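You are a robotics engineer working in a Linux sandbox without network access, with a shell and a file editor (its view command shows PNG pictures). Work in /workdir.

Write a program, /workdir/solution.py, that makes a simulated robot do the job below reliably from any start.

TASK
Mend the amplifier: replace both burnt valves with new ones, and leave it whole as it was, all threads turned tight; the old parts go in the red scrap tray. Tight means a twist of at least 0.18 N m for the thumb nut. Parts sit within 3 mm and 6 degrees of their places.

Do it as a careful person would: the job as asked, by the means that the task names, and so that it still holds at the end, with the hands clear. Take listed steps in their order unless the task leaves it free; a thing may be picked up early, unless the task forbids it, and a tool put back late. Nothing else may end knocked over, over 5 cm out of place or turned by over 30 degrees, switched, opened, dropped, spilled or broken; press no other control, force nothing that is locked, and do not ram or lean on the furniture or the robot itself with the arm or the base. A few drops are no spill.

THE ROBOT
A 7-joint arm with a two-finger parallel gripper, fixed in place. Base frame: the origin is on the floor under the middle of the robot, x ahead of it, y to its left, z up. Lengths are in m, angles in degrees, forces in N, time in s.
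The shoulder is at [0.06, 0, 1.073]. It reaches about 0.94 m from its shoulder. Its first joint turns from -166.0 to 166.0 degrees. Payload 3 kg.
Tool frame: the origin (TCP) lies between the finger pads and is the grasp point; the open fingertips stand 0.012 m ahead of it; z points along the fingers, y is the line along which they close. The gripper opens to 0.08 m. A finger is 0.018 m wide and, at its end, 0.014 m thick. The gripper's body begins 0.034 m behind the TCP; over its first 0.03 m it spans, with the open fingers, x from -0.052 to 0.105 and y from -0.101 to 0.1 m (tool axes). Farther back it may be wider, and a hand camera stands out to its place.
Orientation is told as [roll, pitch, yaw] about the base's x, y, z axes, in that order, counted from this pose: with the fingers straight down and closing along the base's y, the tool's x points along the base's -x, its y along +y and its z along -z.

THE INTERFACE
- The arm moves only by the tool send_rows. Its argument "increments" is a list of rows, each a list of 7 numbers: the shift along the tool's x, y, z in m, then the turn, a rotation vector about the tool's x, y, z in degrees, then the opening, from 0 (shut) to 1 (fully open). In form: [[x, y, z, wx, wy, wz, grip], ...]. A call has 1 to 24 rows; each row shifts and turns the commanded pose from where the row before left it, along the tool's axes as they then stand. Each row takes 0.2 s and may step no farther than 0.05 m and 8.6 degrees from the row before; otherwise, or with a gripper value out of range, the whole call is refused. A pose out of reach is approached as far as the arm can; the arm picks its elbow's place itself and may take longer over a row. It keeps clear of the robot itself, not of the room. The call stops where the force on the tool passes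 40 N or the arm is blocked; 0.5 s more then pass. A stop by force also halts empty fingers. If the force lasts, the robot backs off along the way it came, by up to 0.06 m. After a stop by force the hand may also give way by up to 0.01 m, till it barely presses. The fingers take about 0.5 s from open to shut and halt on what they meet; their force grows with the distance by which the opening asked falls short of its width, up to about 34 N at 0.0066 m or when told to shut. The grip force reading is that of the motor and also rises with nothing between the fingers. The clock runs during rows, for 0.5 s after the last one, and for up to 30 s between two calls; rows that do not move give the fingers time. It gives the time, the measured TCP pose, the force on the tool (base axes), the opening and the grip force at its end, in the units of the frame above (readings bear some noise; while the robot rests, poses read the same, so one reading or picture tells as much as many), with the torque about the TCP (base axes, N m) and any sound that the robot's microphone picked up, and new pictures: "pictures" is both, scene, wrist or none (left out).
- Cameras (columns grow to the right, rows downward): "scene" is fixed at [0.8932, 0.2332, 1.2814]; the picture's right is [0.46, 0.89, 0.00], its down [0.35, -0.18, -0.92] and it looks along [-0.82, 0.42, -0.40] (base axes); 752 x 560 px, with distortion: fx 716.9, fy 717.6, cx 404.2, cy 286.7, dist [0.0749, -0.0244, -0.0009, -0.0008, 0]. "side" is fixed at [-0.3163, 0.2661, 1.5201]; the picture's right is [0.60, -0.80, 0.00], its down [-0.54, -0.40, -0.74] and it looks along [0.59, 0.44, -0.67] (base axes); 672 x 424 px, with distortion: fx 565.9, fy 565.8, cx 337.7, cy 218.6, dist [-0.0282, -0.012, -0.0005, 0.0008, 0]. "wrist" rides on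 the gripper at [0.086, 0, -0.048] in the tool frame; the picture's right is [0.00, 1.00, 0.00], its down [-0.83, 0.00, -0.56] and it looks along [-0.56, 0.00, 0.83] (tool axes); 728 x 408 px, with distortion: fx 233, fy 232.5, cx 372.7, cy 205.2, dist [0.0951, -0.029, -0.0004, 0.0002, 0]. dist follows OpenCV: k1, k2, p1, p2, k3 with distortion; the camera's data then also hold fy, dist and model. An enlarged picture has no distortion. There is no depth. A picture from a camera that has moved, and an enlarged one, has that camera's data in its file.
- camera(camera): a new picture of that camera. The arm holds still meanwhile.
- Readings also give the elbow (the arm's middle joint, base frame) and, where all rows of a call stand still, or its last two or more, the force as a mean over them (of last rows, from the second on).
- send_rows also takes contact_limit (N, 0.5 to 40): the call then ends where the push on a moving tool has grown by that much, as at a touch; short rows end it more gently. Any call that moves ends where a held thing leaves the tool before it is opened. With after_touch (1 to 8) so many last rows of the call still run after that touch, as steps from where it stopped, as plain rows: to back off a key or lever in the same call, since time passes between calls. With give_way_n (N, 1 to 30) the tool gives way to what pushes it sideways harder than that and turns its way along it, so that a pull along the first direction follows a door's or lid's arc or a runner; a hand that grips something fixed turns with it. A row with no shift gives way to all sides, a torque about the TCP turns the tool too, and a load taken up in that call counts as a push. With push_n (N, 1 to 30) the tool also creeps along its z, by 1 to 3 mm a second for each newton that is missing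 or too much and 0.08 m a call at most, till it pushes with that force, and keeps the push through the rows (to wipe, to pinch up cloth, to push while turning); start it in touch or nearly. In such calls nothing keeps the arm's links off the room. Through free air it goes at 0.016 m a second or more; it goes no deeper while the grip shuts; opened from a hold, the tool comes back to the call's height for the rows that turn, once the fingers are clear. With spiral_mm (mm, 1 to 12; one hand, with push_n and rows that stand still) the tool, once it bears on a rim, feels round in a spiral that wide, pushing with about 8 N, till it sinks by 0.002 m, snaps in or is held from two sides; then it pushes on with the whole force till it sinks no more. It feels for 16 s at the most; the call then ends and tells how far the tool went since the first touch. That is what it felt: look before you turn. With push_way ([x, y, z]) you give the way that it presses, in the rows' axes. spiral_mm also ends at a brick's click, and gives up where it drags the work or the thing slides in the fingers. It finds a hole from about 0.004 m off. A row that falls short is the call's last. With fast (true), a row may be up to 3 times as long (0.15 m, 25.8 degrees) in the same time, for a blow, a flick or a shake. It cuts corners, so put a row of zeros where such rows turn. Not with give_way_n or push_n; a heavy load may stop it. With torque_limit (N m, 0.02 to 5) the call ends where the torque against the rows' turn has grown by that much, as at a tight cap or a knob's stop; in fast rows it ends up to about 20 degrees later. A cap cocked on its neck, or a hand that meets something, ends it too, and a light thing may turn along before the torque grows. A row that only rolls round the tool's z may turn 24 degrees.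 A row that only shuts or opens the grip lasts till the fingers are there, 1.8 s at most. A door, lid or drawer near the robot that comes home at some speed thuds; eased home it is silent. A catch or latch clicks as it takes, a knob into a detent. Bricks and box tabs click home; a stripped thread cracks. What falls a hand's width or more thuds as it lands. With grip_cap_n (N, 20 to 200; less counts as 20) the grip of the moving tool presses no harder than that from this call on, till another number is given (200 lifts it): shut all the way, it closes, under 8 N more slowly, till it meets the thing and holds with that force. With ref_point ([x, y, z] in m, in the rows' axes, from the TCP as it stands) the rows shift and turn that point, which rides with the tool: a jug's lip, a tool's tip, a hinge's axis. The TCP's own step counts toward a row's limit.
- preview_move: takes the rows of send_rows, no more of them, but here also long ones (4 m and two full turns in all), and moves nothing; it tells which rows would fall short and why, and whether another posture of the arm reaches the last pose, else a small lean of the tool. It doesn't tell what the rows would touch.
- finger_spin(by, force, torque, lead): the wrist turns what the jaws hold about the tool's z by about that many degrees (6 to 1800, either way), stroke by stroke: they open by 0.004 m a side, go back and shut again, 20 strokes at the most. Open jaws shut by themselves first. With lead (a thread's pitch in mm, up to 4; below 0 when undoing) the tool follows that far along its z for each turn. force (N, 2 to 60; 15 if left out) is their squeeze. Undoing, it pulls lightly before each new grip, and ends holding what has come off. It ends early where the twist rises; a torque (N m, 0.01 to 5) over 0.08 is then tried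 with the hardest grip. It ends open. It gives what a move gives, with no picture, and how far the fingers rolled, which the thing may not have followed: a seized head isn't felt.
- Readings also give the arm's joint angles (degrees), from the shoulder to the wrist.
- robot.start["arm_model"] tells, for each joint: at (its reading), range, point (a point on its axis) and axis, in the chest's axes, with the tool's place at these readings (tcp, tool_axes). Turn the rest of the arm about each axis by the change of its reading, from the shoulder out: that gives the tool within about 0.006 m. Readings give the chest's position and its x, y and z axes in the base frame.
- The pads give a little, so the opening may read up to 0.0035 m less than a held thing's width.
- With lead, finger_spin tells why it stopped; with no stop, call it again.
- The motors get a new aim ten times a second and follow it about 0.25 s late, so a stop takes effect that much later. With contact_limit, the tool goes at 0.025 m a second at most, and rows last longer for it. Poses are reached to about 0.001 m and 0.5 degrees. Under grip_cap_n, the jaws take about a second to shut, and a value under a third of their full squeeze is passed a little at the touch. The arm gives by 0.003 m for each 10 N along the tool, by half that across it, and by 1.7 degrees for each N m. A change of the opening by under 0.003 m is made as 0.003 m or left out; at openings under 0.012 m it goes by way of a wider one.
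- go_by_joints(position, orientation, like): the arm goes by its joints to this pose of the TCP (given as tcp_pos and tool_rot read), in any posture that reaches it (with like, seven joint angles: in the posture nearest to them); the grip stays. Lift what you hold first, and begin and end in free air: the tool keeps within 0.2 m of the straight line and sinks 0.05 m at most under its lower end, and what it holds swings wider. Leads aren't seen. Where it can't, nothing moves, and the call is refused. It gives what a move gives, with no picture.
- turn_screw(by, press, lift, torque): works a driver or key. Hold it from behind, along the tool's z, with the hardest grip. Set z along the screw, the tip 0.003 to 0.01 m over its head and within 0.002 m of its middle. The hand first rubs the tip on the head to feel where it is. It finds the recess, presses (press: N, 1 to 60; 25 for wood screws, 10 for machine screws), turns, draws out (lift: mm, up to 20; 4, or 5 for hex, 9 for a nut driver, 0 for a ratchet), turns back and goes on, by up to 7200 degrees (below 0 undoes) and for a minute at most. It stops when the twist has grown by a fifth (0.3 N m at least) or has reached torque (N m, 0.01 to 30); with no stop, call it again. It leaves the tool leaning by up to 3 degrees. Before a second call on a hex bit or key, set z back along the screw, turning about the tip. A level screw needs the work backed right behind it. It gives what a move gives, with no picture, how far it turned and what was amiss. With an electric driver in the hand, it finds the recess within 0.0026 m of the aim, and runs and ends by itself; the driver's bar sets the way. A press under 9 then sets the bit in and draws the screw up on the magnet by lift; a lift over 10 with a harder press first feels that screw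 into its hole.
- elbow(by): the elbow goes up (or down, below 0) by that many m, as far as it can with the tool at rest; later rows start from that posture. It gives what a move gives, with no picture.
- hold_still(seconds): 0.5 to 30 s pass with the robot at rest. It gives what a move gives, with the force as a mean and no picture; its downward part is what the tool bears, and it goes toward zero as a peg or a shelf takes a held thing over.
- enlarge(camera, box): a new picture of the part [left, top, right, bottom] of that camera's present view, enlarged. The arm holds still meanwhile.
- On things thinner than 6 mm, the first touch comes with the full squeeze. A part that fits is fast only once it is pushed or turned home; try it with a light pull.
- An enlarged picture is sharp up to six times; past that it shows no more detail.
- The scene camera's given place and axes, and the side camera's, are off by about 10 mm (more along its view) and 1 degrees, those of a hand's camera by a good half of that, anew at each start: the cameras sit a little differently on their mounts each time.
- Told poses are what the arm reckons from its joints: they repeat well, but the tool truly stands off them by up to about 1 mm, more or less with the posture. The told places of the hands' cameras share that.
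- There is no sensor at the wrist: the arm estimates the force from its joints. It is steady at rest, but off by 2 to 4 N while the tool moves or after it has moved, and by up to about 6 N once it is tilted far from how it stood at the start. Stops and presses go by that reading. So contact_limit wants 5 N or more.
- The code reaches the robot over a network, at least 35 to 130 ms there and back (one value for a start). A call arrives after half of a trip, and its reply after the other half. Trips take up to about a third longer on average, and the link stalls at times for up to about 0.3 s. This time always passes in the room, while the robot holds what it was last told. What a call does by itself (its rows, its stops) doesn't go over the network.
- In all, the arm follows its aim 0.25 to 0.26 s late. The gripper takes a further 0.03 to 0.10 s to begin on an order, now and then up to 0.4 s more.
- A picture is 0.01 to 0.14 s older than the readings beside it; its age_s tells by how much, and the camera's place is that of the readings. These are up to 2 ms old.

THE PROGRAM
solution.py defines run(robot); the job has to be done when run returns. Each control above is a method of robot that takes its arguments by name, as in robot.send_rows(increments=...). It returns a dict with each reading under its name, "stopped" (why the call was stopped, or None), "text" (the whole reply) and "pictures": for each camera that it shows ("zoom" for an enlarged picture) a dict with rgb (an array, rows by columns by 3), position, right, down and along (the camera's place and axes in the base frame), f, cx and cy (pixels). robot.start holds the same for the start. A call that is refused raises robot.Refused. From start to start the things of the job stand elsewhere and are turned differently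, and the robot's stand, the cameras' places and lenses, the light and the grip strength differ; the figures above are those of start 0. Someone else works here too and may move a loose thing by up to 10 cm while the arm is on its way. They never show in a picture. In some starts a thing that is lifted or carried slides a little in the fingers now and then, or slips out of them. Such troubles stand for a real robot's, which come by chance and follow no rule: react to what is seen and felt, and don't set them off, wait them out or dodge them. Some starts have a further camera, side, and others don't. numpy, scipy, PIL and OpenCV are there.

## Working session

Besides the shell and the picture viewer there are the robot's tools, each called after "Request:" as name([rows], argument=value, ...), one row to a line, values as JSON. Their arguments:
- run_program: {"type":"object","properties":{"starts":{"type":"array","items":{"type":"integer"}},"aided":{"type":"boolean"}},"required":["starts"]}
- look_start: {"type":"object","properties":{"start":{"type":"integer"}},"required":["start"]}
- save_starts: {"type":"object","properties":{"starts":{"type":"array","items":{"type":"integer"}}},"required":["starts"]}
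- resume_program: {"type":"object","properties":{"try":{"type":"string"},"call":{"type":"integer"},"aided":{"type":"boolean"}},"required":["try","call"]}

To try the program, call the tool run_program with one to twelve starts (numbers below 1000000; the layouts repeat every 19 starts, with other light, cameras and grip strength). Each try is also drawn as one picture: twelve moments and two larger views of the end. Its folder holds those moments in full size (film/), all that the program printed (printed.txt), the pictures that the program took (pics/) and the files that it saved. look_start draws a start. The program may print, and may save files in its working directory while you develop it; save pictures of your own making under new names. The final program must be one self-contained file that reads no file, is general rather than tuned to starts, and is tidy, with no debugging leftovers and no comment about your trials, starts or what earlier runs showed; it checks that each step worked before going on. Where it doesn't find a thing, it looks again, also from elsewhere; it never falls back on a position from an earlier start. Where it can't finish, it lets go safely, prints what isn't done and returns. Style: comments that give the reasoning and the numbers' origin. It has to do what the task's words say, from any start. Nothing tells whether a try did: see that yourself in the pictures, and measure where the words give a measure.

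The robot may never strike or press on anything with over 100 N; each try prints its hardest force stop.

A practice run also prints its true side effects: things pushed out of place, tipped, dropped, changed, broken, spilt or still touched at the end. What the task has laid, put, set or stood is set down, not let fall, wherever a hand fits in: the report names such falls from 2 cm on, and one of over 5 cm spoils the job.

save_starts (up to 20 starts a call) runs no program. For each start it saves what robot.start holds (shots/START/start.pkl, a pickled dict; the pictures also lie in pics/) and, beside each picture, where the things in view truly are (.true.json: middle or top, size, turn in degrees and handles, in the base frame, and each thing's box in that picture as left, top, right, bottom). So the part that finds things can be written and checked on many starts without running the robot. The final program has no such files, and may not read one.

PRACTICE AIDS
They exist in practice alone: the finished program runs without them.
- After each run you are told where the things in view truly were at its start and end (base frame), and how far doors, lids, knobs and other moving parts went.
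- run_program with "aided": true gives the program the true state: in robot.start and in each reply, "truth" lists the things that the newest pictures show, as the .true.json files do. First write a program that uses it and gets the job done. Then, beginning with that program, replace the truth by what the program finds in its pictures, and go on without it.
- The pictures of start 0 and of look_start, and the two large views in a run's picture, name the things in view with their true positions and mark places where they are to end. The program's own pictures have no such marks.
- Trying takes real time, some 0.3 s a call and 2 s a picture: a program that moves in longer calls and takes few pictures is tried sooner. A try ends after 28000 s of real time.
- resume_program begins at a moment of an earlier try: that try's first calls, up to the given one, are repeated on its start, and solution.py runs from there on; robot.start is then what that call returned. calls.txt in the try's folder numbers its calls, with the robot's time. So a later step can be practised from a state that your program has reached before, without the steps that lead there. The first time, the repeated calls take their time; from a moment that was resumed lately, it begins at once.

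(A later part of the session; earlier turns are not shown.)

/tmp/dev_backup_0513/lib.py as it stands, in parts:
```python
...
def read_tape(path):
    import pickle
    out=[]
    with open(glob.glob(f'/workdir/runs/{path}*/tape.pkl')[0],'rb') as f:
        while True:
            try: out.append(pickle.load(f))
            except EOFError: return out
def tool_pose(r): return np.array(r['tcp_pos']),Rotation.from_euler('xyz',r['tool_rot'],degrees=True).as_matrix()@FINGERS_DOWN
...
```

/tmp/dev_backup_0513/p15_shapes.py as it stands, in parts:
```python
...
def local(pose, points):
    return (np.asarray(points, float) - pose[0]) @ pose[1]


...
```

```bash
cd /workdir/dev; cat p85_job.py; 
```

```text
# ---------------------------------------------------------------------------------------------
# Where each thing can be held, and where it can be put.
# ---------------------------------------------------------------------------------------------

UPRIGHTING = grasp_at([0, 0, 0.049], 2 * GLASS_RADIUS, 70, 180, 0.005)      # the usual grasp for it


def laid(flat, cost):
    """A valve that came upright is laid with its base down and its dome raised by up to 30 degrees."""
    floor = place(flat, VALVE_SKIN)[:, 2].min()
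    turns = [(flat[1] @ rot_y(-raised), raised / 8) for raised in (0, 15, 30)]
    return [((np.append(flat[0][:2], resting("old", floor * UP, R)[0][2]), R), cost + more) for R, more in turns]


class Porter(Handler):
    holder_home = None      # where the holder stood before it was moved aside

    def holds(self, name):
        """Pairs of grasps and of the poses that the thing may be taken to have."""
        pose = self.scene.poses[name]
        if name == "nut":
            return [(nut_grasps(), spun(pose, range(0, 360, 15)))]
        if name == "bar":
            return [(bar_grasps(), [(pose, 0)])]
        if name == "holder":
            # At the end of its reach the hand has to lean; the jaws then tip the light block a little.
            tipped = [(chain(pose, (0.018 * (UP - rot_x(a) @ UP), rot_x(a))), abs(a) / 3) for a in (0, -8, 8)]
            return [(holder_grasps(), tipped)]
        if standing(pose):
            return [(top_grasps(range(-40, 41, 10)), spun(pose, range(0, 360, 15)))]
        # A lying valve is round, so the jaws may close a little off the level.
        return [(side_grasps(), spun(pose, range(-24, 25, 6), 0.1)), (end_grasps(), spun(pose, range(-48, 49, 8), 0.02))]

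    def plan_move(self, name, goals):
        return cheapest([self.plan(name, grasps, starts, goals) for grasps, starts in self.holds(name)])

    def parking(self, name, avoid=None):
        """Places on the bare bench at which the hand has room; avoid are points to keep clear of."""
        yaws = self.front() + np.arange(0, 360, 30)
        if is_valve(name):
            # With its dome toward the robot, a valve is taken by a hand that leans away from it.
            turns = [(rot_z(yaw) @ rot_y(92), abs(wrap(yaw - self.front())) / 90) for yaw in yaws]
            places = self.free_places(name, turns, 0.012, self.on_bench(0.10, -0.13), 96, avoid)
            later = self.rate(name, [(pose, UPRIGHTING) for pose, _ in places]) if places else []
            return [pair for (pose, cost), more in zip(places, later) if np.isfinite(more) for pair in laid(pose, cost + more)]
        if name == "holder":
            p, R = self.holder_home or self.scene.poses[name]
            turns = [(R @ rot_z(yaw), abs(yaw) / 30) for yaw in (0, -15, 15, 90)]
            places = [(pose, cost + self.uprighting_cost(pose)) for pose, cost in self.free_places(name, turns, 0.006, p, 80, avoid)]
            return [(pose, cost) for pose, cost in places if np.isfinite(cost)]
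        if name == "bar":
            return self.free_places(name, [(rot_z(yaw), 0) for yaw in yaws], 0.012, self.on_bench(-0.14, -0.14), 60, avoid)
        # A hand that low leans 45 degrees at most. A nut that is let go up to 20 degrees short of
        # upright, or 15 short of its side, settles; so one that lies on its head takes two moves.
        turns = [(rot_z(yaw) @ rot_y(tilt), cost) for yaw in yaws for tilt, cost in ((0, 0), (10, 2), (20, 5), (90, 30), (105, 33))]
        return self.free_places(name, turns, 0.02, self.on_bench(-0.05, -0.115), 180, avoid)

    def uprighting_cost(self, holder):
        holes = [pose for x in HOLE_X for pose, _ in spun(lifted(holder, HOLDER_HEIGHT, x), range(0, 360, 30))]
        return self.rate("holder", [(hole, UPRIGHTING) for hole in holes]).min()

    def tray_places(self, name):
        tray, places = self.scene.poses["tray"], []
        solids = self.scene.solids(name, "bench")
        for x, y in ((-0.04, 0), (0.04, 0), (0, -0.025), (0, 0.025), (-0.02, -0.02), (0.02, 0.02), (0, 0)):
            for yaw in range(0, 360, 45):
                flat = resting("old", place(tray, [x, y, TRAY_FLOOR]), tray[1] @ rot_z(yaw) @ LYING)
                room = nearest(solids, place(flat, VALVE_SKIN) + 0.012 * UP).min()
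                places += laid(flat, 2 * (x == y == 0) - 50 * room) if room > 0.005 else []
        return places

    def hole_places(self):
        return [pair for hole in self.vacant(self.holes()) for pair in spun(hole, range(0, 360, 15))]

    def plan_stowing(self, name):
        goals = self.tray_places(name) if name in OLD else self.hole_places() if name in NEW else self.parking(name)
        return self.plan_move(name, goals)

    def stow(self, plan):
        self.take(plan)
        self.put_away()

    def put_away(self):
        """Get the held thing out of the hand: into the tray or the holder if it belongs there."""
        with contextlib.suppress(NoRoom):
            if self.held in OLD and self.refusals < 3:
                tool = self.carry(self.tray_places(self.held))
                self.check_from_hover("tray")
                return self.set_down(*tool)
            if self.held in NEW and self.refusals < 3:
                return self.stand_in_holder(self.hole_places())
        with contextlib.suppress(NoRoom):
            if self.refusals < 5:
                return self.set_down(*self.carry(self.parking(self.held)))
        self.let_go_here()

    def stand_in_holder(self, goals):
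        """The leaning hand hides the holder from its camera, so the touch has to tell that it is in."""
        tool = self.carry(goals)
        if abs(self.feel_in(*tool, SPIGOT_LENGTH, 8)) > 0.006:
            self.fail(tool, "holder", f"{self.held} does not go into it")
        self.release(tool)
        self.doubted["holder"] = self.scene.poses["holder"]     # feeling round may have dragged it

    def move_to(self, plan):
        if plan.name == "holder" and self.holder_home is None:
            self.holder_home = self.scene.poses["holder"]
        self.take(plan)
        self.set_down(*self.carry([(plan.goal, 0)]))

    def make_room(self, planner):
        """Move a loose thing away that keeps the planner from finding a plan. Tells whether it could."""
        loose = [name for name in ("bar", "nut", *NEW) if not self.mounted(name)]
        loose += ["holder"] if len(self.vacant(self.holes())) == 2 else []
        for names in [[name] for name in loose] + [loose]:
            self.scene.ignored = names
            wanted = planner()
            self.scene.ignored = []
            names = [name for name in names if wanted and name != wanted.name]
            if names:
                hand = np.vstack([HAND_BODY, *finger_points(wanted.grasp.width + 2 * wanted.grasp.gap)])
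                hand = np.vstack([place(wanted.grasp.pose, hand), SKINS[kind(wanted.name)]])
                hand = np.vstack([place(wanted.start, hand), place(wanted.goal, hand)])
                name = min(names, key=lambda name: nearest(SOLIDS[kind(name)](self.scene.poses[name]), hand).min())
                plan = self.plan_move(name, self.parking(name, avoid=hand))
                if plan:
                    self.move_to(plan)
                    return True
        return False


# ---------------------------------------------------------------------------------------------
# The job. Each step is chosen from how things stand, so it goes on from any mishap.
# ---------------------------------------------------------------------------------------------

PITCH = 0.8             # mm, of the M5 stud
TIGHT = 0.30            # N m; well over the 0.18 asked for


class Job(Porter):
    def __init__(self, robot):
        super().__init__(robot)
        self.plugged = set()    # new valves that have snapped in
        self.cleared = set()    # new valves that were laid out in the open
        self.tight = False
        self.patience = 2       # the number of failed tries from which on room is made rather than risked

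    def take(self, plan):
        self.plugged.discard(plan.name)
        self.cleared.discard(plan.name)
        super().take(plan)

    # The nut

    def spin(self, **arguments):
        """The jaws open between the strokes, so the nut does not count as held meanwhile."""
        self.held = None
        reply = self.note(self.robot.finger_spin(force=20, **arguments))
        self.scene.poses["nut"] = self.held_pose()
        say('spin', 1000 * self.nut_height())
        return reply["stopped"] or ""

    def nut_height(self):
        return self.held_pose()[0][2] - self.amp(z=NUT_SEAT)[2]

    def plan_nut(self):
        """Straight down on the nut and on the stud, for the wrist has to turn it."""
        starts, goals = (spun(pose, range(0, 360, 15)) for pose in (self.scene.poses["nut"], *self.seats("nut")))
        return self.plan("nut", nut_grasps()[:1], starts, starts if self.mounted("nut") else goals)

    def take_nut_off(self, plan):
        self.grip(plan)
        stopped = ""
        while not stopped and self.nut_height() < STUD_TOP - NUT_SEAT:
            stopped = self.spin(by=-1800, torque=1.0, lead=-PITCH)
        if "come off" not in stopped:
            raise Mishap("nut", "it has not come off")
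        self.hold("nut")
        self.set_opening(0.0)
        self.rise(STUD_TOP - NUT_SEAT + 0.006 - self.nut_height())
        self.step_out()
        self.put_away()

    def put_nut_on(self, plan):
        self.take(plan)
        p, R = self.carry(spun(*self.seats("nut"), range(0, 360, 15)))
        self.check_from_hover("bar")
        if abs(self.feel_in(p + THREAD * UP, R, STUD_TOP - NUT_SEAT - THREAD, 4)) > 0.004:
            self.fail((p, R), "bar", "the nut does not go onto the stud")
        # The hand follows the lead even if the nut does not, so it ends 2.5 mm past the seat.
        tight = False
        while not tight and self.nut_height() > -0.0025:
            stopped = self.spin(by=min(1800, 360 * (1000 * self.nut_height() + 3) / PITCH), torque=TIGHT, lead=PITCH)
            if stopped and "twist" not in stopped:
                break
            tight = bool(stopped) and self.prove_tight()
        self.open_jaws()
        self.rise()
        self.scene.poses["nut"], = self.seats("nut")
        top = self.amp(z=NUT_SEAT + NUT_HEIGHT)
        felt = self.feel_top(top, 0.009) if tight else None
        say('top', felt and 1000 * (felt - top[2]))
        if felt is None or abs(felt - top[2]) > 0.002:
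            raise Mishap("nut", "it has not come down tight on the bar")
        self.tight = True

    def prove_tight(self):
        """Turn the nut on with the full grip and read the twist, which has 0.06 N m of noise."""
        idle = np.mean([self.note(self.robot.hold_still(seconds=0.5))["torque"][2] for _ in range(3)])
        self.set_opening(0.0)
        twists = [0.0]
        while len(twists) < 14 and min(twists[-2:]) < TIGHT:
            self.send([[0, 0, 0, 0, 0, 3.0]])
            twists.append(self.reply["torque"][2] - idle)
        say('twists', idle, np.round(twists, 2))
        self.open_jaws()
        return min(twists[-2:]) >= TIGHT

    # The bar

    def bar_goals(self):
        """The way round that it was is preferred, though its ends look alike."""
        return spun(*self.seats("bar"), (0, 180), 0.1)

    def plan_bar(self):
        return self.plan("bar", bar_grasps()[:2], [(self.scene.poses["bar"], 0)], self.bar_goals())

    def put_bar_on(self, plan):
        self.take(plan)
        tool = self.carry(self.bar_goals())
        self.check_from_hover("amp")
        if abs(self.feel_in(*tool, STUD_TOP - POST_TOP, 4)) > 0.004:
            self.fail(tool, "amp", "the bar does not go down onto its post")
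        self.release(tool)

    def handy(self, name):
        """Whether the bar or the nut stands on the bench so that it can be taken and put on."""
        p, R = self.scene.poses[name]
        return R[2, 2] > 0.995 and p[2] < self.scene.bench + 0.002 and bool(self.plan_nut() if name == "nut" else self.plan_bar())

    # The new valves

    def plan_uprighting(self, names):
        """A lying valve goes into the holder; if the hand is cramped there, first out into the open."""
        upright = cheapest([self.plan_stowing(name) for name in names])
        if upright and upright.cost < 6:
            return upright
        clearing = cheapest([self.plan_move(name, self.parking(name)) for name in names if name not in self.cleared])
        return upright if upright and (clearing is None or upright.cost < clearing.cost + 4) else clearing

    def upright(self, plan):
        if standing(plan.goal):
            return self.stow(plan)
        self.move_to(plan)
        self.cleared.add(plan.name)

    def plug_in(self, name):
        if not self.locate_mark(name):
            # It faces a side from which nothing can be seen; a third of a turn brings it round.
            pose = self.scene.poses[name]
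            plan = self.plan_move(name, spun(pose, (-120, 120)))
            if plan is None:
                raise GiveUp("the white mark was not found")
            self.take(plan)
            return self.stand_in_holder([(plan.goal, 0)])
        goals = [(socket, 0) for socket in self.vacant(self.sockets(), but=name)]
        # The hand camera sits along the tool's x; it should have the mark and the arrow in view.
        grasps = [grasp._replace(pose=chain((np.zeros(3), rot_z(yaw)), grasp.pose))
                  for grasp in top_grasps(range(-30, 31, 10))[::2] for yaw in range(0, 360, 15)]
        grasps = [grasp._replace(cost=3 * ramp(abs(heading(grasp.pose[1][:, 0])), 45, 75)
                                 + angle_between(grasp.pose[1][:, 2], -UP) / 10) for grasp in grasps]
        plan = self.plan(name, grasps, [(self.scene.poses[name], 0)], goals)
        if plan is None:
            raise GiveUp(f"the hand has no room to plug {name} in")
        self.take(plan)
        tool = self.carry(goals)
        self.check_from_hover("amp")
        if self.feel_in(*tool, SPIGOT_LENGTH, 4) < 0.010:
            self.push_home()
        if not self.snapped:
            self.fail(tool, "amp", f"{name} does not snap into its socket")
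        self.release(tool)
        del self.doubted[name]
        self.plugged.add(name)

    # What comes next

    def plan_holder_back(self):
        p, R = self.holder_home
        solids = self.scene.solids("holder", "bench")
        goals = [((p + [x, y, 0], R), 100 * np.hypot(x, y)) for x in (0, -0.012, 0.012) for y in (0, -0.012, 0.012)]
        return self.plan_move("holder", [goal for goal in goals if nearest(solids, place(goal[0], SKINS["holder"])).min() > 0.003])

    def holder_away(self):
        """Whether it was moved aside and is not yet back, to within half of what would be out of place."""
        home, now = self.holder_home, self.scene.poses["holder"]
        return bool(home) and (np.linalg.norm(home[0] - now[0]) > 0.025 or angle_between(home[1][:, 0], now[1][:, 0]) > 15)

    def steps(self):
        """What could be done next, the most pressing first, as pairs of a planner and a doer of its plan."""
        def stowing(names):
            return [(functools.partial(self.plan_stowing, name), self.stow) for name in names]

        poses = self.scene.poses
        loose = [name for name in ("nut", "bar", *OLD, *NEW) if not self.mounted(name)]
        litter = [name for name in loose if self.on_deck(middle(name, poses[name]))]
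        fresh = [name for name in NEW if name not in self.plugged]
        lying = [name for name in fresh if not standing(poses[name])]
        steps = stowing(name for name in loose if name not in NEW and not (self.scrapped(name) if name in OLD else self.handy(name)))
        if set(litter) & set(NEW):
            steps.append((lambda: self.plan_uprighting(set(litter) & set(NEW)), self.upright))
        # Taking apart. A mounted part also comes off again if something lies under it.
        if "nut" not in loose:
            steps += [] if self.tight else [(self.plan_nut, self.take_nut_off)]
        elif fresh or litter:
            steps += stowing(["bar"] if "bar" not in loose else [name for name in OLD if name not in loose] + [*self.plugged] * bool(litter))
        if steps:
            return steps
        # Putting together
        if len(lying) < len(fresh):
            return [(lambda: next(name for name in fresh if name not in lying), self.plug_in)]
        if lying:
            steps = [(lambda: self.plan_uprighting(lying), self.upright)]
            if self.cleared:    # one lies in the open, so it is at the holder that the hand lacks room
                steps.append((lambda: self.plan_move("holder", self.parking("holder")), self.move_to))
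            return steps
        if "bar" in loose:
            return [(self.plan_bar, self.put_bar_on)]
        if "nut" in loose:
            return [(self.plan_nut, self.put_nut_on)]
        return [(self.plan_holder_back, self.move_to)] if self.holder_away() else []

    def advance(self, steps):
        """Do the first step that there is room for, if need be with less to spare; else make room.

        A finger that then grazes something only stops the hand, but twice is enough of that.
        """
        for self.caution in (1.0, 0.3) if len(self.failed) < self.patience else (1.0,):
            for planner, doer in steps:
                if plan := planner():
                    return doer(plan)
        self.patience = len(self.failed) + 2
        for self.caution in (1.0, 0.3):
            if any(self.make_room(planner) for planner, _ in steps):
                return None
        if len(self.failed) < 2:
            raise GiveUp("the hand has no room for the next step")
        self.failed.clear()
        self.patience = 2

    def look_again(self):
        """The things that others rest on or are found by come first."""
        for name in sorted(self.doubted, key=lambda name: name not in ("amp", "holder", "tray")):
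            if name != self.held:
                self.find_again(name, self.doubted[name])
                del self.doubted[name]
                if not self.mounted(name):
                    self.plugged.discard(name)

    def mend(self):
        self.survey()
        # The job takes 10 to 14 steps; the rest is for mending mishaps.
        for _ in range(60):
            try:
                self.caution = 1.0
                self.look_again()
                if self.held:
                    self.put_away()
                elif steps := self.steps():
                    self.advance(steps)
                else:
                    self.check_tray(OLD)
                    if not self.steps():
                        return
            except (Mishap, NoRoom) as trouble:
                print(trouble)
                say('MISHAP', trouble)
                if isinstance(trouble, Mishap) and trouble.name in self.scene.poses:
                    self.doubted[trouble.name] = self.scene.poses[trouble.name]
                with contextlib.suppress(Mishap):
                    self.back_off()
        raise GiveUp("too many steps went wrong")

    def left_undone(self):
        if "amp" not in self.scene.poses:
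            return ["the whole job"]
        return ([f"{name} is not in the tray" for name in OLD if not self.scrapped(name)]
                + [f"{name} is not plugged in" for name in NEW if name not in self.plugged]
                + ["the bar is not on"] * (not self.mounted("bar")) + ["the nut is not known to be tight"] * (not self.mounted("nut"))
                + ["the holder is not back in its place"] * ("holder" in self.scene.poses and self.holder_away()))


def run(robot):
    job = Job(robot)
    try:
        job.mend()
        print("The amplifier is mended.")
        say('DONE')
    except (GiveUp, NoRoom, Mishap, robot.Refused) as trouble:
        print(f"Giving up: {trouble}.")
        say('GIVEUP', trouble, _tb.format_exc()[-900:])
        with contextlib.suppress(GiveUp, NoRoom, Mishap, robot.Refused):
            if job.held:
                job.put_away()
        with contextlib.suppress(Mishap, robot.Refused):
            job.let_go_here() if job.held else job.back_off()
        print("Not done: " + "; ".join(job.left_undone()))
```

```bash
cd /workdir/dev; cat tape.py build.sh lg pv mk; cat lib.py | head -120; W=170 ./lg 023_start58 | head -150
```

```text
# ---- development harness (not part of the final program) ----
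import pickle as _pk, time as _time, traceback as _tb
_SKIP=('time','tcp_pos','tool_rot','wrist_force','torque','opening','grasp_force','joint angles','elbow','chest position','chest axes','joints allow a turn about the tool\'s z of','mean force','stops so far','stopped','truth')
_LOGFILE='log.txt'
def say(*a):
    with open(_LOGFILE,'a') as f: print(*[np.round(x,4).tolist() if isinstance(x,(np.ndarray,np.floating,float)) else x for x in a],file=f)
def read_tape(path):
    out=[]
    with open(path,'rb') as f:
        while True:
            try: out.append(_pk.load(f))
            except EOFError: return out
class Tape:
    def __init__(self,robot,old=None,upto=0,out='tape.pkl'):
        self._r=robot; self._old=old; self._upto=upto; self.n=0; self._f=open(out,'wb') if out else None
        self.start=old[0][2] if old else robot.start
        self.Refused=robot.Refused if robot else Exception
        self.last=self.start; self._dump(('start',{},self.start))
    def _dump(self,x):
        if self._f: _pk.dump(x,self._f); self._f.flush()
    def __getattr__(self,name):
        def call(**k):
            if name=='preview_move' and self._r: return self._r.preview_move(**k)
            self.n+=1
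            if self.n<=self._upto:
                if self.n>=len(self._old): raise SystemExit('tape ended')
                n0,k0,r=self._old[self.n]
                if n0!=name: raise SystemExit(f'tape differs at {self.n}: {n0} vs {name}')
            else:
                try: r=getattr(self._r,name)(**k)
                except self.Refused as e:
                    say(self.n,name,'REFUSED',str(e)[:200]); self.n-=1; raise
            self._dump((name,k,r)); self.last=r
            a={x:(f'{len(v)}r' if x=='increments' else np.round(v,3).tolist() if not isinstance(v,str) else v) for x,v in k.items()}
            if name in('camera','enlarge'): say(f'#{self.n}',name,*a.values())
            else:
                extra=[l[:170] for l in r['text'].split('\n') if l.strip() and l.split(':')[0] not in _SKIP]
                say(f'#{self.n}',name[:6],*[f'{x[:7]}={v}' if x!='increments' else v for x,v in a.items()],'t%.0f'%r['time'],r['tcp_pos'],np.round(r['tool_rot']).astype(int).tolist(),'F',np.round(r['wrist_force']).astype(int).tolist(),'Tz',r['torque'][2],'o',r['opening'],round(r['grasp_force']),'q',np.round(r['joint angles']).astype(int).tolist(),(r['stopped'] or '').split('; the comm')[0].replace('the force on the tool changed by as much as was asked','TOUCH'),*[x for x in extra if not x.startswith('stopped in')])
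            return r
        return call
RESUME=None
_run=run
def run(robot):
    global TAPE
    TAPE=Tape(robot,read_tape(f'/workdir/runs/{RESUME[0]}/tape.pkl'),RESUME[1]) if RESUME else Tape(robot)
    try: _run(TAPE)
    except Exception:
        say(_tb.format_exc()); print(_tb.format_exc()[-600:])
#!/bin/bash
# build.sh MAIN [run call]: development build
cd /workdir/dev
cat p[0-8][0-9]_*.py $1 tape.py > ../solution.py
if [ -n "$2" ]; then echo "RESUME=('$(basename $(ls -d ../runs/$2*))',$3)" >> ../solution.py; fi
python3 -m py_compile ../solution.py && wc -l ../solution.py
#!/bin/bash
# lg RUN [from] [to] : compact log (notes, stops and unusual replies only); ALL=1 for everything
f=$(ls -d /workdir/runs/$1*/log.txt | head -1)
awk -v a=${2:-0} -v b=${3:-99999} -v all=${ALL:-0} '/^#/{n=substr($1,2)+0} n>=a&&n<=b{ if(all||$0!~/^#/||$0!~/(\] *$|enlarge|camera)/) print ($0~/^#/?"":"@" n " ") $0}' $f | sed -e 's/, /,/g' | cut -c1-${W:-230}
#!/usr/bin/env python3
import sys,os; sys.path.insert(0,'/workdir/dev')
from lib import *
pics(sys.argv[1],[int(a) for a in sys.argv[2:]],int(os.environ.get('W',480)),int(os.environ.get('C',3)))
#!/bin/bash
# mk SCRIPT args... : run on two cores, args dealt alternately
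export OMP_NUM_THREADS=1 OPENBLAS_NUM_THREADS=1; s=$1; shift; a=(); b=(); k=0
for x in "$@"; do if ((k++%2)); then b+=($x); else a+=($x); fi; done
python3 $s "${a[@]}" > /tmp/m0.txt 2>&1 & python3 $s "${b[@]}" > /tmp/m1.txt 2>&1; wait; cat /tmp/m0.txt /tmp/m1.txt
import glob
exec(''.join(open(f).read() for f in sorted(glob.glob('/workdir/dev/p[0-8][0-9]_*.py'))))
import util, pickle, time, sys
def read_tape(path):
    import pickle
    out=[]
    with open(glob.glob(f'/workdir/runs/{path}*/tape.pkl')[0],'rb') as f:
        while True:
            try: out.append(pickle.load(f))
            except EOFError: return out
def tool_pose(r): return np.array(r['tcp_pos']),Rotation.from_euler('xyz',r['tool_rot'],degrees=True).as_matrix()@FINGERS_DOWN
def tape_views(tape,mount):
    out={}
    for n,(name,k,r) in enumerate(tape):
        if n and 'tcp_pos' in r and name not in('camera','enlarge'): last=r
        if name in('camera','enlarge'):
            pic=list(r['pictures'].values())[0]
            out[n]=View(pic,mount).without(list(place(tool_pose(last),finger_points(last['opening']))),0.003)
    return out
def tape_truth(tape):
    out={}
    for name,k,r in tape:
        for t in r.get('truth') or []:
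            out.setdefault(t['name'],[])
            if not any(u.get('centre')==t.get('centre') for u in out[t['name']]): out[t['name']].append({k:v for k,v in t.items() if k!='box'})
    return out
def overlay(view,pose,outlines,solids=(),reach=None,scale=1,im=None):
    if im is None:
        im=view.picture['rgb'].copy(); im[view.open==0]=im[view.open==0]//2+[0,0,60]
        im=cv2.resize(im,None,fx=scale,fy=scale,interpolation=cv2.INTER_CUBIC)
    for loop,*_ in outlines(local(pose,view.pose()[0])):
        pts=place(pose,subdivide(loop,0.002)); pts=pts[view.sees(pts,solids)]
        for u,v in (view.project(pts)+0.5)*scale-0.5:
            if 0<=u<im.shape[1]-1 and 0<=v<im.shape[0]-1: im[int(round(v)),int(round(u))]=(0,255,255)
    if reach:
        p,n,e,w=find_edges(view,pose,outlines,reach,solids,0.0)
        for (u,v),ww in zip((e+0.5)*scale-0.5,w):
            if ww>0.2 and 0<=u<im.shape[1]-1 and 0<=v<im.shape[0]-1: im[int(round(v)),int(round(u))]=(0,255,0)
    return im
import os
def calibrated(run):
    tape=read_tape(run); mount=np.zeros(6); V=list(tape_views(tape,mount).values()); T=tape_truth(tape)
    b=T['retainer bar'][0]; true=(np.array(b['centre'])-0.134*UP,rot_z(b['yaw']))
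    fn=f'/tmp/cal_{run}.pkl'
    if os.path.exists(fn): amp,m=pickle.load(open(fn,'rb')); mount+=m
    else:
        amp,share=fit(V[1:7],whole_amp_outlines,true,[0.02,0.02,0.02,0.03,0.03,5],[0.014,0.01,0.006,0.003,0.002,0.0015,0.001],assembled_solids(true),True)
        pickle.dump((amp,mount),open(fn,'wb'))
    return tape,V,T,amp
RUNS=['012_start%d'%i for i in (20,21,22,23,24,26,31,33,37)]+['011_start32']
def crop_overlay(view,pose,outlines,solids=(),half=0.06,W=360,centre=None,reach=None):
    c=place(pose,[0,0,0.029]) if centre is None else centre
    s=W/2/(half*view.scale(c)); im=overlay(view,pose,outlines,solids,reach,scale=s)
    u,v=((view.project(c)+0.5)*s).astype(int); u=int(np.clip(u,0,im.shape[1]));v=int(np.clip(v,0,im.shape[0]))
    return np.pad(im,((W//2,W//2),(W//2,W//2),(0,0)))[v:v+W,u:u+W]
def layout(i,clutter=True):
    P=pickle.load(open('/workdir/dev/layouts.pkl','rb'))[i]
    class R: start=pickle.load(open(f'/workdir/shots/{i}/start.pkl','rb'))
    m=Handler(R); m.scene.poses=P; amp=P['amp']
    if clutter:
        m.scene.clutter=[box(amp,[0.425,-0.2,0],[1.0,0.14,0.04]),box(amp,[-1,-0.22,0],[-0.19,0.4,0.04])]; m.scene.edge=-0.22
    return m
def draw_scene(m,extra=(),xr=(-0.2,0.5),yr=(-0.25,0.22),cell=0.001,z=0.016,text=''):
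    amp=m.scene.poses['amp']; pts=plane(amp,xr,yr,z,cell); im=np.full(pts.shape[:2]+(3,),235,np.uint8)
    for s in m.scene.clutter: im[s(pts)<0]=(170,170,200)
    col=dict(amp=(120,120,120),tray=(220,40,40),holder=(200,150,80),card=(200,200,150),new=(30,30,120),old=(100,60,0),bar=(120,60,40),nut=(220,200,0))
    for n,p in m.scene.poses.items():
        im[nearest(SOLIDS[kind(n)](p),pts)<0]=col[kind(n)]
        if kind(n) in('new','old'): im[nearest(SOLIDS[kind(n)](p),pts+0.05*UP)<0]=(0,160,255)
    r=np.linalg.norm((pts-m.kin.shoulder)[...,:2],axis=-1); im[np.abs(r-0.80)<cell/2]=(0,180,0)
    for points,c in extra:
        for x,y,_ in local(amp,points): cv2.circle(im,(int((x-xr[0])/cell),int((y-yr[0])/cell)),1,c,-1)
    im=im[::-1].copy(); cv2.putText(im,text,(4,18),0,0.6,(0,0,0),2); return im
_H={'np':np}; exec(open('/workdir/dev/tape.py').read().split('RESUME=None')[0],_H)
def say(*a,**k):
    print(*[np.round(x,4).tolist() if isinstance(x,(np.ndarray,np.floating,float)) else x for x in a])
VERBOSE=False
_H['_LOGFILE']='/tmp/replay_log.txt'
def replay(run,upto=10**6):
    return _H['Tape'](None,read_tape(run),upto,None)
def pics(run,ns,W=520,cols=3,fn='/workdir/pics/a.png'):
    tape=read_tape(run); ims=[]
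    for n in ns:
        rgb=list(tape[n][2]['pictures'].values())[0]['rgb']; im=cv2.resize(rgb,(W,int(W*rgb.shape[0]/rgb.shape[1])),interpolation=cv2.INTER_AREA)
        cv2.putText(im,str(n),(4,18),0,0.6,(0,255,255),2); ims.append(im)
    util.save(fn,util.tile(ims,cols))
@14 calibrate [0.5628,0.4773,0.7398] -45.167 0.9188 [-0.0026,-0.0039,0.0014,0.0473,0.1582,-0.4851]
@14 calibrate [0.5628,0.4773,0.7398] -45.17 0.9209 [-0.0027,-0.004,0.0014,0.0452,0.159,-0.4845]
#16 send_r 18r contact=6.0 t31 [0.5629,0.4765,0.9051] [0,0,44] F [0,0,1] Tz -0.13 o 0.0 24 q [31,37,15,92,-12,53,6] stopped in row 12: TOUCH
@16 lower [0.0889,-0.7787,0.2939]
#18 send_r 12r contact=6.0 t34 [0.563,0.4765,0.9051] [0,0,44] F [1,0,1] Tz 0.01 o 0.0 24 q [31,36,15,92,-12,53,6] stopped in row 6: TOUCH
@18 lower [0.1889,-0.7787,0.2939]
@20 calibrate [0.5628,0.4773,0.7401] -45.163 0.9212 [-0.0027,-0.0039,0.0011,0.0343,0.1677,-0.4784]
@20 calibrate [0.5627,0.4773,0.7401] -45.1629 0.9198 [-0.0027,-0.0038,0.0011,0.0361,0.1677,-0.4781]
@22 spot card 1.0 [301.0,147.0,8.0]
@22 examine card 1.0 [305.9845,148.4681,8.0027] -1.1965
@22 spot tray 0.6699 [305.1141,-117.598,8.0]
@22 examine tray 1.0 [303.9758,-118.2693,7.8053] 4.7328
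@22 spot holder 1.4784 [256.0,70.0,8.0]
@26 examine holder 0.9798 [254.2027,68.7779,7.8915] 166.2249
@30 examine new 0 0.2031 [282.4517,61.673,52.8693] 166.2249
@30 examine new 0 0.2127 [216.0181,76.8316,52.905] 166.2249
@32 spot new 0 0.8559 [360.9687,102.8411,16.0]
@40 examine new 0 0.7148 [361.0208,89.025,15.7837] 93.8442
@40 spot new 1 0.7355 [323.0,14.0,16.0]
@47 examine new 1 0.69 [322.6461,9.1876,15.7063] 0.8044
@47 PLAN nut 0.1073 [0.0,0.0,14.8] [0.0,0.0,-1.0] 26.0 goal [0.0,0.0,146.0]
@49 confirm nut 0.9161 [-0.395,-0.0052,0.1436] -0.0
@51 lower [0.8492,-0.5643,-0.1931]
#53 finger force=20 by=-1800 torque=1.0 lead=-0.8 t166 [0.5622,0.4771,0.8949] [0,1,-105] F [2,0,-1] Tz 0.01 o 0.0394 0 q [6,47,46,91,-38,58,-191]  fingers rolled: -840.0 
@53 spin 2.0091
#54 finger force=20 by=-1800 torque=1.0 lead=-0.8 t240 [0.5625,0.4771,0.8985] [-1,0,-104] F [1,1,1] Tz -0.06 o 0.0403 0 q [6,48,47,90,-38,59,-192]  fingers rolled: -900.0
@54 spin 5.6086
#55 finger force=20 by=-1800 torque=1.0 lead=-0.8 t285 [0.5628,0.4769,0.9046] [0,0,-104] F [1,0,-2] Tz -0.1 o 0.0254 20 q [6,47,48,90,-38,60,-192] it has come off its thr
@55 spin 11.7075
#63 send_r 18r contact=6.0 t300 [0.4495,0.4278,0.7559] [0,0,44] F [1,0,1] Tz 0.31 o 0.0251 40 q [35,38,12,118,-16,26,14] stopped in row 13: TOUCH
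@63 lower [0.0266,-0.2889,1.0069]
@69 examine nut 0.4924 [-44.9042,-115.0389,8.159] 90.0
@69 PLAN bar 2.614 [0.0,0.0,13.8] [0.0,0.0,-1.0] 32.0 goal [44.844,-144.4029,8.0]
@71 confirm bar 0.9951 [-0.2056,0.4184,-0.2146] -0.1789
@73 lower [0.0492,0.0357,0.2069]
#80 send_r 18r contact=6.0 t324 [0.4924,0.3437,0.7543] [0,0,75] F [1,1,2] Tz 0.07 o 0.0307 42 q [23,35,14,124,-20,23,-22] stopped in row 14: TOUCH
@80 lower [0.4284,0.0527,0.4069]
@86 examine bar 0.9565 [39.2994,-146.726,8.2259] -60.423
@86 PLAN old 0 2.3699 [0.0,0.0,50.0] [0.6428,0.0,-0.766] 28.6 goal [264.1524,-122.056,26.7645]
@88 confirm old 0 0.6637 [1.0599,-0.1271,0.0632] 0.0
@90 lower [-0.5573,-0.6107,0.6069]
#92 send_r 4r t341 [0.5352,0.5029,0.8954] [0,-40,0] F [1,1,0] Tz -0.07 o 0.0273 42 q [58,32,-10,107,-63,28,104]  heard: pop
@96 confirm tray 0.9404 [0.561,0.0819,-0.0283] 0.0356
#98 send_r 18r contact=6.0 t352 [0.6756,0.2197,0.7721] [0,35,49] F [2,0,0] Tz -0.08 o 0.0273 42 q [22,64,4,59,-18,89,-19] stopped in row 15: TOUCH
@98 lower [-0.0057,0.3705,-0.1923]
@102 examine tray 1.0 [304.0277,-118.1111,7.5716] 4.7664
@102 scrap 1.0924 [0.6,0.23]
@102 PLAN old 1 3.6527 [0.0,0.0,52.0] [0.5,0.0,-0.866] 28.6 goal [344.1692,-118.1603,32.2352]
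@104 confirm old 1 0.5757 [-0.3212,0.5693,0.0601] 0.0
@106 lower [0.3557,-0.3179,0.0069]
#107 send_r 1r grip_ca=40.0 t366 [0.5894,0.45,0.8519] [0,-30,90] F [-2,-1,2] Tz -0.06 o 0.0273 42 q [5,43,35,107,7,20,-67]  heard: pop
@111 confirm tray 1.0 [0.3634,0.0078,-0.175] -0.062
#113 send_r 18r contact=6.0 t375 [0.7353,0.1645,0.7837] [0,30,50] F [2,1,1] Tz 0.11 o 0.0273 42 q [18,69,1,49,-16,88,-28] stopped in row 15: TOUCH
@113 lower [0.7595,-0.5658,-0.1268]
@117 examine tray 1.0 [304.0794,-117.9009,7.4206] 4.7724
@117 scrap 2.2062 [0.72,0.61]
@117 PLAN new 1 2.8369 [-2.0,0.0,40.0] [1.0,0.0,-0.0] 28.6 goal [135.0,-145.4997,15.6762]
@119 confirm new 1 0.6497 [0.2021,-0.2403,-0.0579] 0.2579
@121 lower [-0.9071,-0.1105,-1.1639]
#127 send_r 17r contact=6.0 t404 [0.5475,0.2717,0.7776] [0,-2,45] F [1,0,2] Tz 0.15 o 0.0267 42 q [22,31,6,125,-7,21,-11] stopped in row 5: TOUCH
@127 lower [0.5829,0.5575,20.2158]
@127 MISHAP bar: new 1 met something on its way down
@132 examine bar 0.9525 [39.4311,-146.4619,8.1447] -60.2857
#136 send_r 18r contact=6.0 t418 [0.7226,0.302,0.7774] [0,-2,135] F [1,0,1] Tz -0.01 o 0.0267 42 q [8,58,22,78,-21,50,-101] stopped in row 6: TOUCH
@136 lower [0.1418,-0.463,20.0158]
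@136 MISHAP tray: new 1 met something on its way down
@139 examine tray 1.0 [304.0554,-117.8726,7.2833] 4.7351
@139 scrap 2.0714 [0.7,0.68]
#143 send_r 18r contact=6.0 t430 [0.3824,0.4384,0.7775] [0,-2,75] F [1,0,1] Tz -0.03 o 0.0267 42 q [33,32,18,127,-22,22,-6] stopped in row 5: TOUCH
@143 lower [0.259,-0.2744,20.1158]
@143 MISHAP nut: new 1 met something on its way down
@148 examine nut 0.9513 [-44.6696,-115.4942,8.3612] 90.0
#152 send_r 18r contact=6.0 t441 [0.5097,0.2684,0.7775] [0,-2,75] F [0,-1,2] Tz -0.08 o 0.0267 42 q [12,29,16,131,-18,20,-32] stopped in row 6: TOUCH
@152 lower [0.7631,-0.2073,20.1158]
@152 MISHAP bar: new 1 met something on its way down
@157 examine bar 0.9365 [39.2878,-146.5168,8.1722] -60.3659
#161 send_r 18r contact=6.0 t451 [0.4,0.3856,0.7814] [0,-2,105] F [1,0,1] Tz -0.02 o 0.0267 42 q [21,29,23,133,-27,21,-38] stopped in row 4: TOUCH
@161 lower [-0.043,0.0022,24.0158]
@161 MISHAP nut: new 1 met something on its way down
@166 examine nut 0.9437 [-44.7122,-115.6129,8.4853] 90.0
#168 send_r 15r contact=6.0 t463 [0.4066,0.4714,0.782] [0,0,120] F [1,-1,1] Tz -0.1 o 0.0267 42 q [26,38,26,117,-30,32,-46] stopped in row 6: TOUCH
@168 lower [0.3,-0.2,29.9069]
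@177 examine new 1 0.2495 [-112.2745,-114.2294,39.6516] -22.6828
@180 spot new 1 0.9342 [-106.6916,-97.9865,16.0]
@187 examine new 1 0.7393 [-104.2521,-99.1731,15.6457] -13.5124
@187 PLAN bar 9.0654 [-16.0,0.0,13.8] [0.0,0.0,-1.0] 32.0 goal [0.5971,-174.844,8.0]
@190 confirm bar 0.9919 [-0.0529,-0.0711,0.0374] -0.0458
@192 lower [-0.2981,-1.34,-0.398]
#198 send_r 18r contact=6.0 t520 [0.4553,0.3491,0.7537] [0,0,-15] F [1,0,1] Tz 0.15 o 0.0307 42 q [53,32,-10,129,15,20,46] stopped in row 14: TOUCH
@198 lower [0.6699,-0.2747,-0.1931]
@204 examine bar 0.9918 [1.4212,-173.7637,8.0563] -150.4355
@204 PLAN bar 9.4611 [-16.0,0.0,13.8] [0.0,0.0,-1.0] 32.0 goal [14.7803,-189.3238,8.0]
@206 confirm bar 0.9907 [-0.6467,-0.0708,-0.1029] 0.1333
@208 lower [-0.0072,0.0991,0.4497]
#214 send_r 18r contact=6.0 t556 [0.4504,0.322,0.7551] [0,0,134] F [2,1,0] Tz -0.08 o 0.0304 42 q [33,30,5,133,-8,17,-90] stopped in row 14: TOUCH
@214 lower [0.1987,0.0533,1.2069]
@220 examine bar 0.9852 [15.5834,-188.9226,7.8555] 179.8995
@220 PLAN bar 8.6616 [-16.0,0.0,13.8] [0.0,0.0,-1.0] 32.0 goal [0.5971,-174.844,8.0]
@222 confirm bar 0.9827 [-0.0753,0.965,0.0196] -0.2632
@224 lower [0.2957,0.2456,-0.9698]
#230 send_r 18r contact=6.0 t578 [0.4544,0.35,0.7529] [0,0,165] F [3,1,0] Tz -0.07 o 0.0307 43 q [29,33,10,129,-17,20,-111] stopped in row 15: TOUCH
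@230 lower [-0.2301,0.6253,-0.9931]
@236 examine bar 0.9827 [0.65,-174.1324,7.8962] -149.5419
@236 PLAN nut 8.0468 [0.0,0.0,17.0] [0.0,0.0,-1.0] 26.0 goal [-15.0,-115.0,8.0]
@238 confirm nut 0.5064 [0.0644,0.3944,0.0369] 0.0
@240 lower [0.294,-0.2467,-0.9153]
#246 send_r 18r contact=6.0 t600 [0.4703,0.4073,0.7565] [0,0,45] F [1,1,1] Tz -0.18 o 0.0242 42 q [50,37,-4,119,6,24,-4] stopped in row 13: TOUCH
@246 lower [-0.3261,0.4846,-0.5931]
@252 examine nut 0.7159 [-15.5694,-114.7179,8.0916] 90.0
@252 PLAN new 1 13.6011 [-8.4383,9.3563,37.7722] [0.988,0.0419,-0.1487] 74.1202 goal [60.0688,-219.1176,22.1135]
@254 confirm new 1 0.7141 [0.2383,0.7876,-0.0423] 0.678
@256 lower [-0.0888,0.2668,-0.7324]
#259 send_r 11r t624 [0.461,0.2761,0.8181] [-4,-4,0] F [0,1,0] Tz 0.04 o 0.0635 0 q [59,19,-21,140,5,22,34] stopped in row 11: the held thing left the tool heard: thud,th
@259 MISHAP new 1: it slipped out of the fingers
#260 send_r 1r t624 [0.4609,0.2759,0.8178] [-4,-3,0] F [1,0,0] Tz -0.01 o 0.0735 0 q [59,19,-21,140,5,22,34]  heard: thud,thud,thud
@262 spot new 1 0.1818 [39.5347,-368.7871,16.0]
@262 spot new 1 0.1739 [59.1768,-342.6992,16.0]
@262 spot new 1 0.1047 [51.0575,-351.3965,16.0]
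@264 spot new 1 0.4365 [122.7489,60.0814,70.0]
@270 examine new 1 0.3033 [106.2172,82.5709,69.6672] -175.6787
@270 spot new 1 0.1199 [430.2153,-162.6408,16.0]
@270 spot new 1 0.0794 [418.9843,-158.1386,16.0]
@272 spot new 1 0.0011 [-4.5,-146.8853,16.0]
@272 spot new 1 0.0011 [-8.9879,-147.0177,16.0]
@272 spot new 1 0.0 [40.2166,-51.9579,16.0]
@274 spot new 1 0.5376 [79.8766,60.0065,70.0]
@282 examine new 1 0.4065 [88.9312,76.2214,69.7421] 14.7732
@282 spot new 1 0.4716 [64.9843,80.1386,70.0]
@288 examine new 1 0.4223 [73.3567,102.4151,73.503] 80.7793
@288 spot new 1 0.4331 [71.4048,66.4488,70.0]
@294 examine new 1 0.4253 [88.078,69.1452,69.6826] -40.8941
@298 examine new 1 0.2049 [287.7965,66.0861,52.8711] 166.2249
@298 examine new 1 0.2208 [215.9072,77.0325,52.8999] 166.2249
@300 spot new 1 0.2876 [84.6099,-345.9119,16.0]
@300 spot new 1 0.281 [117.213,-302.8456,16.0]
@300 spot new 1 0.2757 [103.6005,-321.8759,16.0]
@302 spot new 1 0.5762 [149.0358,88.5594,70.0]
@308 examine new 1 0.7287 [123.9532,101.9972,69.606] 92.6238
@308 GIVEUP the hand has no room for the next step Traceback (most recent call last):
@308   File "solution.py",line 2222,in run
@308     job.mend()
@308     ~~~~~~~~^^
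@308   File "solution.py",line 2196,in mend
@308     self.advance(steps)
@308     ~~~~~~~~~~~~^^^^^^^
@308   File "solution.py",line 2173,in advance
@308     raise GiveUp("the hand has no room for the next step")
@308 <run_path>.GiveUp: the hand has no room for the next step
@308 
```

```bash
cd /workdir/dev; ALL=1 W=200 ./lg 023_start58 117 128; W=520 C=2 ./pv 023_start58 119 125 134 141
```

```text
#117 enlarge wrist [151,31,607,286]
@117 examine tray 1.0 [304.0794,-117.9009,7.4206] 4.7724
@117 scrap 2.2062 [0.72,0.61]
@117 PLAN new 1 2.8369 [-2.0,0.0,40.0] [1.0,0.0,-0.0] 28.6 goal [135.0,-145.4997,15.6762]
#118 send_r 14r t392 [0.8058,0.247,0.8028] [0,-2,136] F [2,1,0] Tz -0.06 o 0.0394 0 q [8,69,20,50,-19,64,-111] 
#119 enlarge wrist [184,151,572,369]
@119 confirm new 1 0.6497 [0.2021,-0.2403,-0.0579] 0.2579
#120 send_r 1r t392 [0.8043,0.2468,0.7855] [0,-2,136] F [1,0,0] Tz -0.03 o 0.0394 0 q [8,71,20,50,-19,63,-111] 
#121 send_r 12r contact=6.0 t395 [0.804,0.2469,0.7562] [0,-2,136] F [0,0,1] Tz -0.16 o 0.0394 0 q [8,74,20,48,-20,61,-112] 
@121 lower [-0.9071,-0.1105,-1.1639]
#122 send_r 1r grip_ca=40.0 t396 [0.804,0.247,0.7563] [0,-2,136] F [1,1,1] Tz -0.14 o 0.027 42 q [9,74,19,48,-20,61,-112] 
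#123 send_r 4r t398 [0.8039,0.2466,0.8014] [0,-2,136] F [1,1,-1] Tz -0.05 o 0.027 42 q [8,68,20,52,-19,63,-111] 
#124 send_r 17r t402 [0.5471,0.2704,0.8037] [0,-2,45] F [1,0,1] Tz -0.02 o 0.0267 41 q [21,28,7,126,-6,25,-12] 
#125 enlarge wrist [11,6,728,408]
#126 send_r 1r t403 [0.547,0.272,0.7843] [0,-2,45] F [1,0,-1] Tz -0.02 o 0.0267 42 q [22,30,6,126,-7,22,-11] 
#127 send_r 17r contact=6.0 t404 [0.5475,0.2717,0.7776] [0,-2,45] F [1,0,2] Tz 0.15 o 0.0267 42 q [22,31,6,125,-7,21,-11] stopped in row 5: TOUCH
@127 lower [0.5829,0.5575,20.2158]
@127 MISHAP bar: new 1 met something on its way down
#128 send_r 4r t406 [0.5467,0.2711,0.8216] [0,-2,45] F [1,0,-2] Tz -0.02 o 0.0267 42 q [21,25,8,127,-6,26,-12] 
```

View /workdir/pics/a.png

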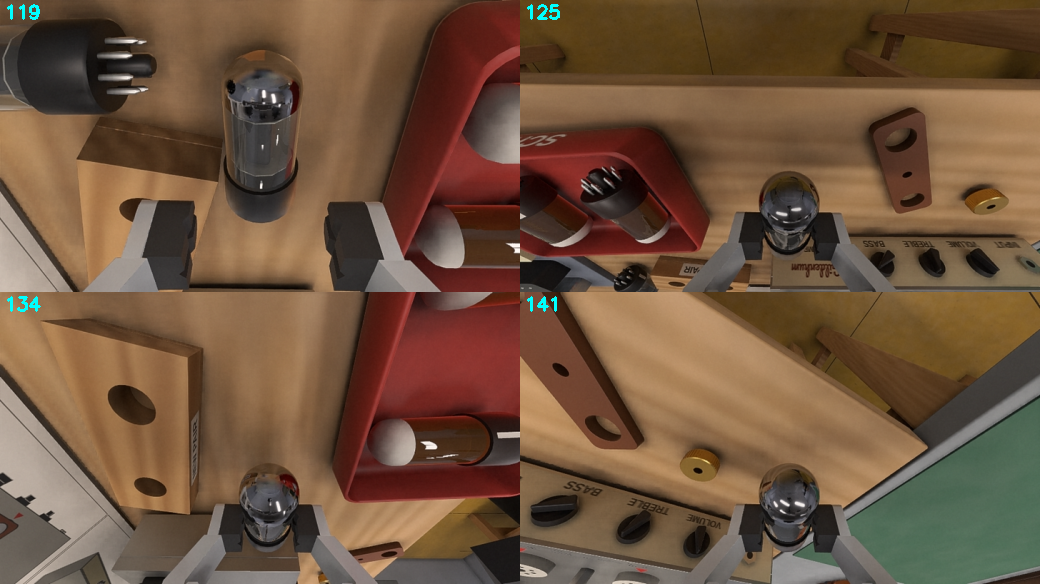

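```bash
cd /workdir/dev; cat t25.py slips.py moved.py; cat > t40.py <<'E'
from lib import *
run=sys.argv[1]; a,b=int(sys.argv[2]),int(sys.argv[3]); pat=sys.argv[4]
tape=read_tape(run)
for n,(name,k,r) in enumerate(tape):
    if 'tcp_pos' in r and name not in('camera','enlarge'): last=r
    if a<=n<=b and name in('camera','enlarge'):
        for t in r.get('truth') or []:
            if pat in t['name']:
                T=tool_pose(last)
                print(n,t['name'],np.round(1000*local(T,t['centre']),1),last['opening'],{k:v for k,v in t.items() if k not in('box','name')})
E
python3 t40.py 023_start58 117 165 new | cut -c1-260
```

```text
from lib import *
import lib, io, contextlib
lib.say=lambda *a,**k:None
def one(run):
    T=replay(run); J=Job(T); out=[]; pic=J.picture; data=[]
    def p2(target=None,radius=0.0):
        v=pic(target,radius)
        if J.held and radius==0.06 and np.linalg.norm(target-J.p)<0.05:
            hp=J.held_pose(); m=place(hp,[0,0,{'nut':0.0075,'bar':0.004,'holder':0.012}.get(J.held,0.029)])
            c=min(T.last['truth'],key=lambda x:np.linalg.norm(np.array(x.get('centre',[9,9,9]))-m))
            tilt=angle_between(hp[1][:,2],UP)
            out.append('%s#%d %s t%+d'%(J.held[:3],T.n,np.round(1000*(np.array(c['centre'])-m)@J.R).astype(int).tolist(),c['tilt']-tilt))
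            data.append(dict(run=run,n=T.n,name=J.held,tool=(J.p,J.R),in_hand=J.in_hand,opening=J.opening,truth=c,view=v,scene=dict(J.scene.poses)))
        return v
    J.picture=p2
    with contextlib.redirect_stdout(io.StringIO()):
        try: J.mend()
        except BaseException as e: pass
    pickle.dump(data,open(f'/tmp/inhand_{run}.pkl','wb'))
    return '%s bench %.4f\n   '%(run,J.scene.bench)+' | '.join(out).replace(', ',',')
from multiprocessing import Pool
with Pool(2) as P:
    for s in P.map(one,sys.argv[1:]): print(s)
from lib import *
# true in-hand pose at every picture taken while the jaws are shut on something
for run in sys.argv[1:]:
    t=read_tape(run); last=None; print(run)
    for n,(name,k,r) in enumerate(t):
        if n and name not in('camera','enlarge') and 'tcp_pos' in r: last=r
        elif n and last and last['grasp_force']>10 and r.get('truth'):
            T=tool_pose(last)
            c=min(r['truth'],key=lambda x:np.linalg.norm(np.array(x.get('centre',[9,9,9]))-T[0]))
            print('  ',n,c['name'],np.round(1000*local(T,c['centre']),1),'yaw',c['yaw'],'tilt',c.get('tilt'),'tool',last['tool_rot'],'o',last['opening'],last['grasp_force'])
from lib import *
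# true places of resting loose things, listed whenever one appears somewhere new (amp frame, mm)
for run in sys.argv[1:]:
    t=read_tape(run); seen={}; amp=None; last=t[0][2]; out=[]
    for n,(name,k,r) in enumerate(t):
        if name not in('camera','enlarge') and 'tcp_pos' in r: last=r
        for x in r.get('truth') or []:
            if x['name']=='retainer bar' and amp is None: amp=(np.array(x['centre'])-0.134*UP,rot_z(x['yaw']))
    for n,(name,k,r) in enumerate(t):
        if name not in('camera','enlarge') and 'tcp_pos' in r: last=r
        for x in r.get('truth') or []:
            nm=x['name']
            if nm not in('scrap tray','valve holder','power valve','burnt valve','thumb nut','retainer bar','amplifier chassis'): continue
            c=np.array(x['centre'])
            if last['grasp_force']>10 and np.linalg.norm(c-last['tcp_pos'])<0.04: continue
            if not any(np.linalg.norm(c-d)<0.003 for d in seen.get(nm,[])):
                seen.setdefault(nm,[]).append(c)
                if n>30 or len(seen[nm])>(2 if 'valve' in nm[-5:] else 1): out.append('#%d %s %s y%d t%d'%(n,nm.replace('power valve','new').replace('burnt valve','old').split()[-1],np.round(1000*local(amp,c)).astype(int).tolist(),wrap(x['yaw']-heading(amp[1][:,0])),x['tilt']))
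    print(run,' | '.join(out).replace(', ',','))
```

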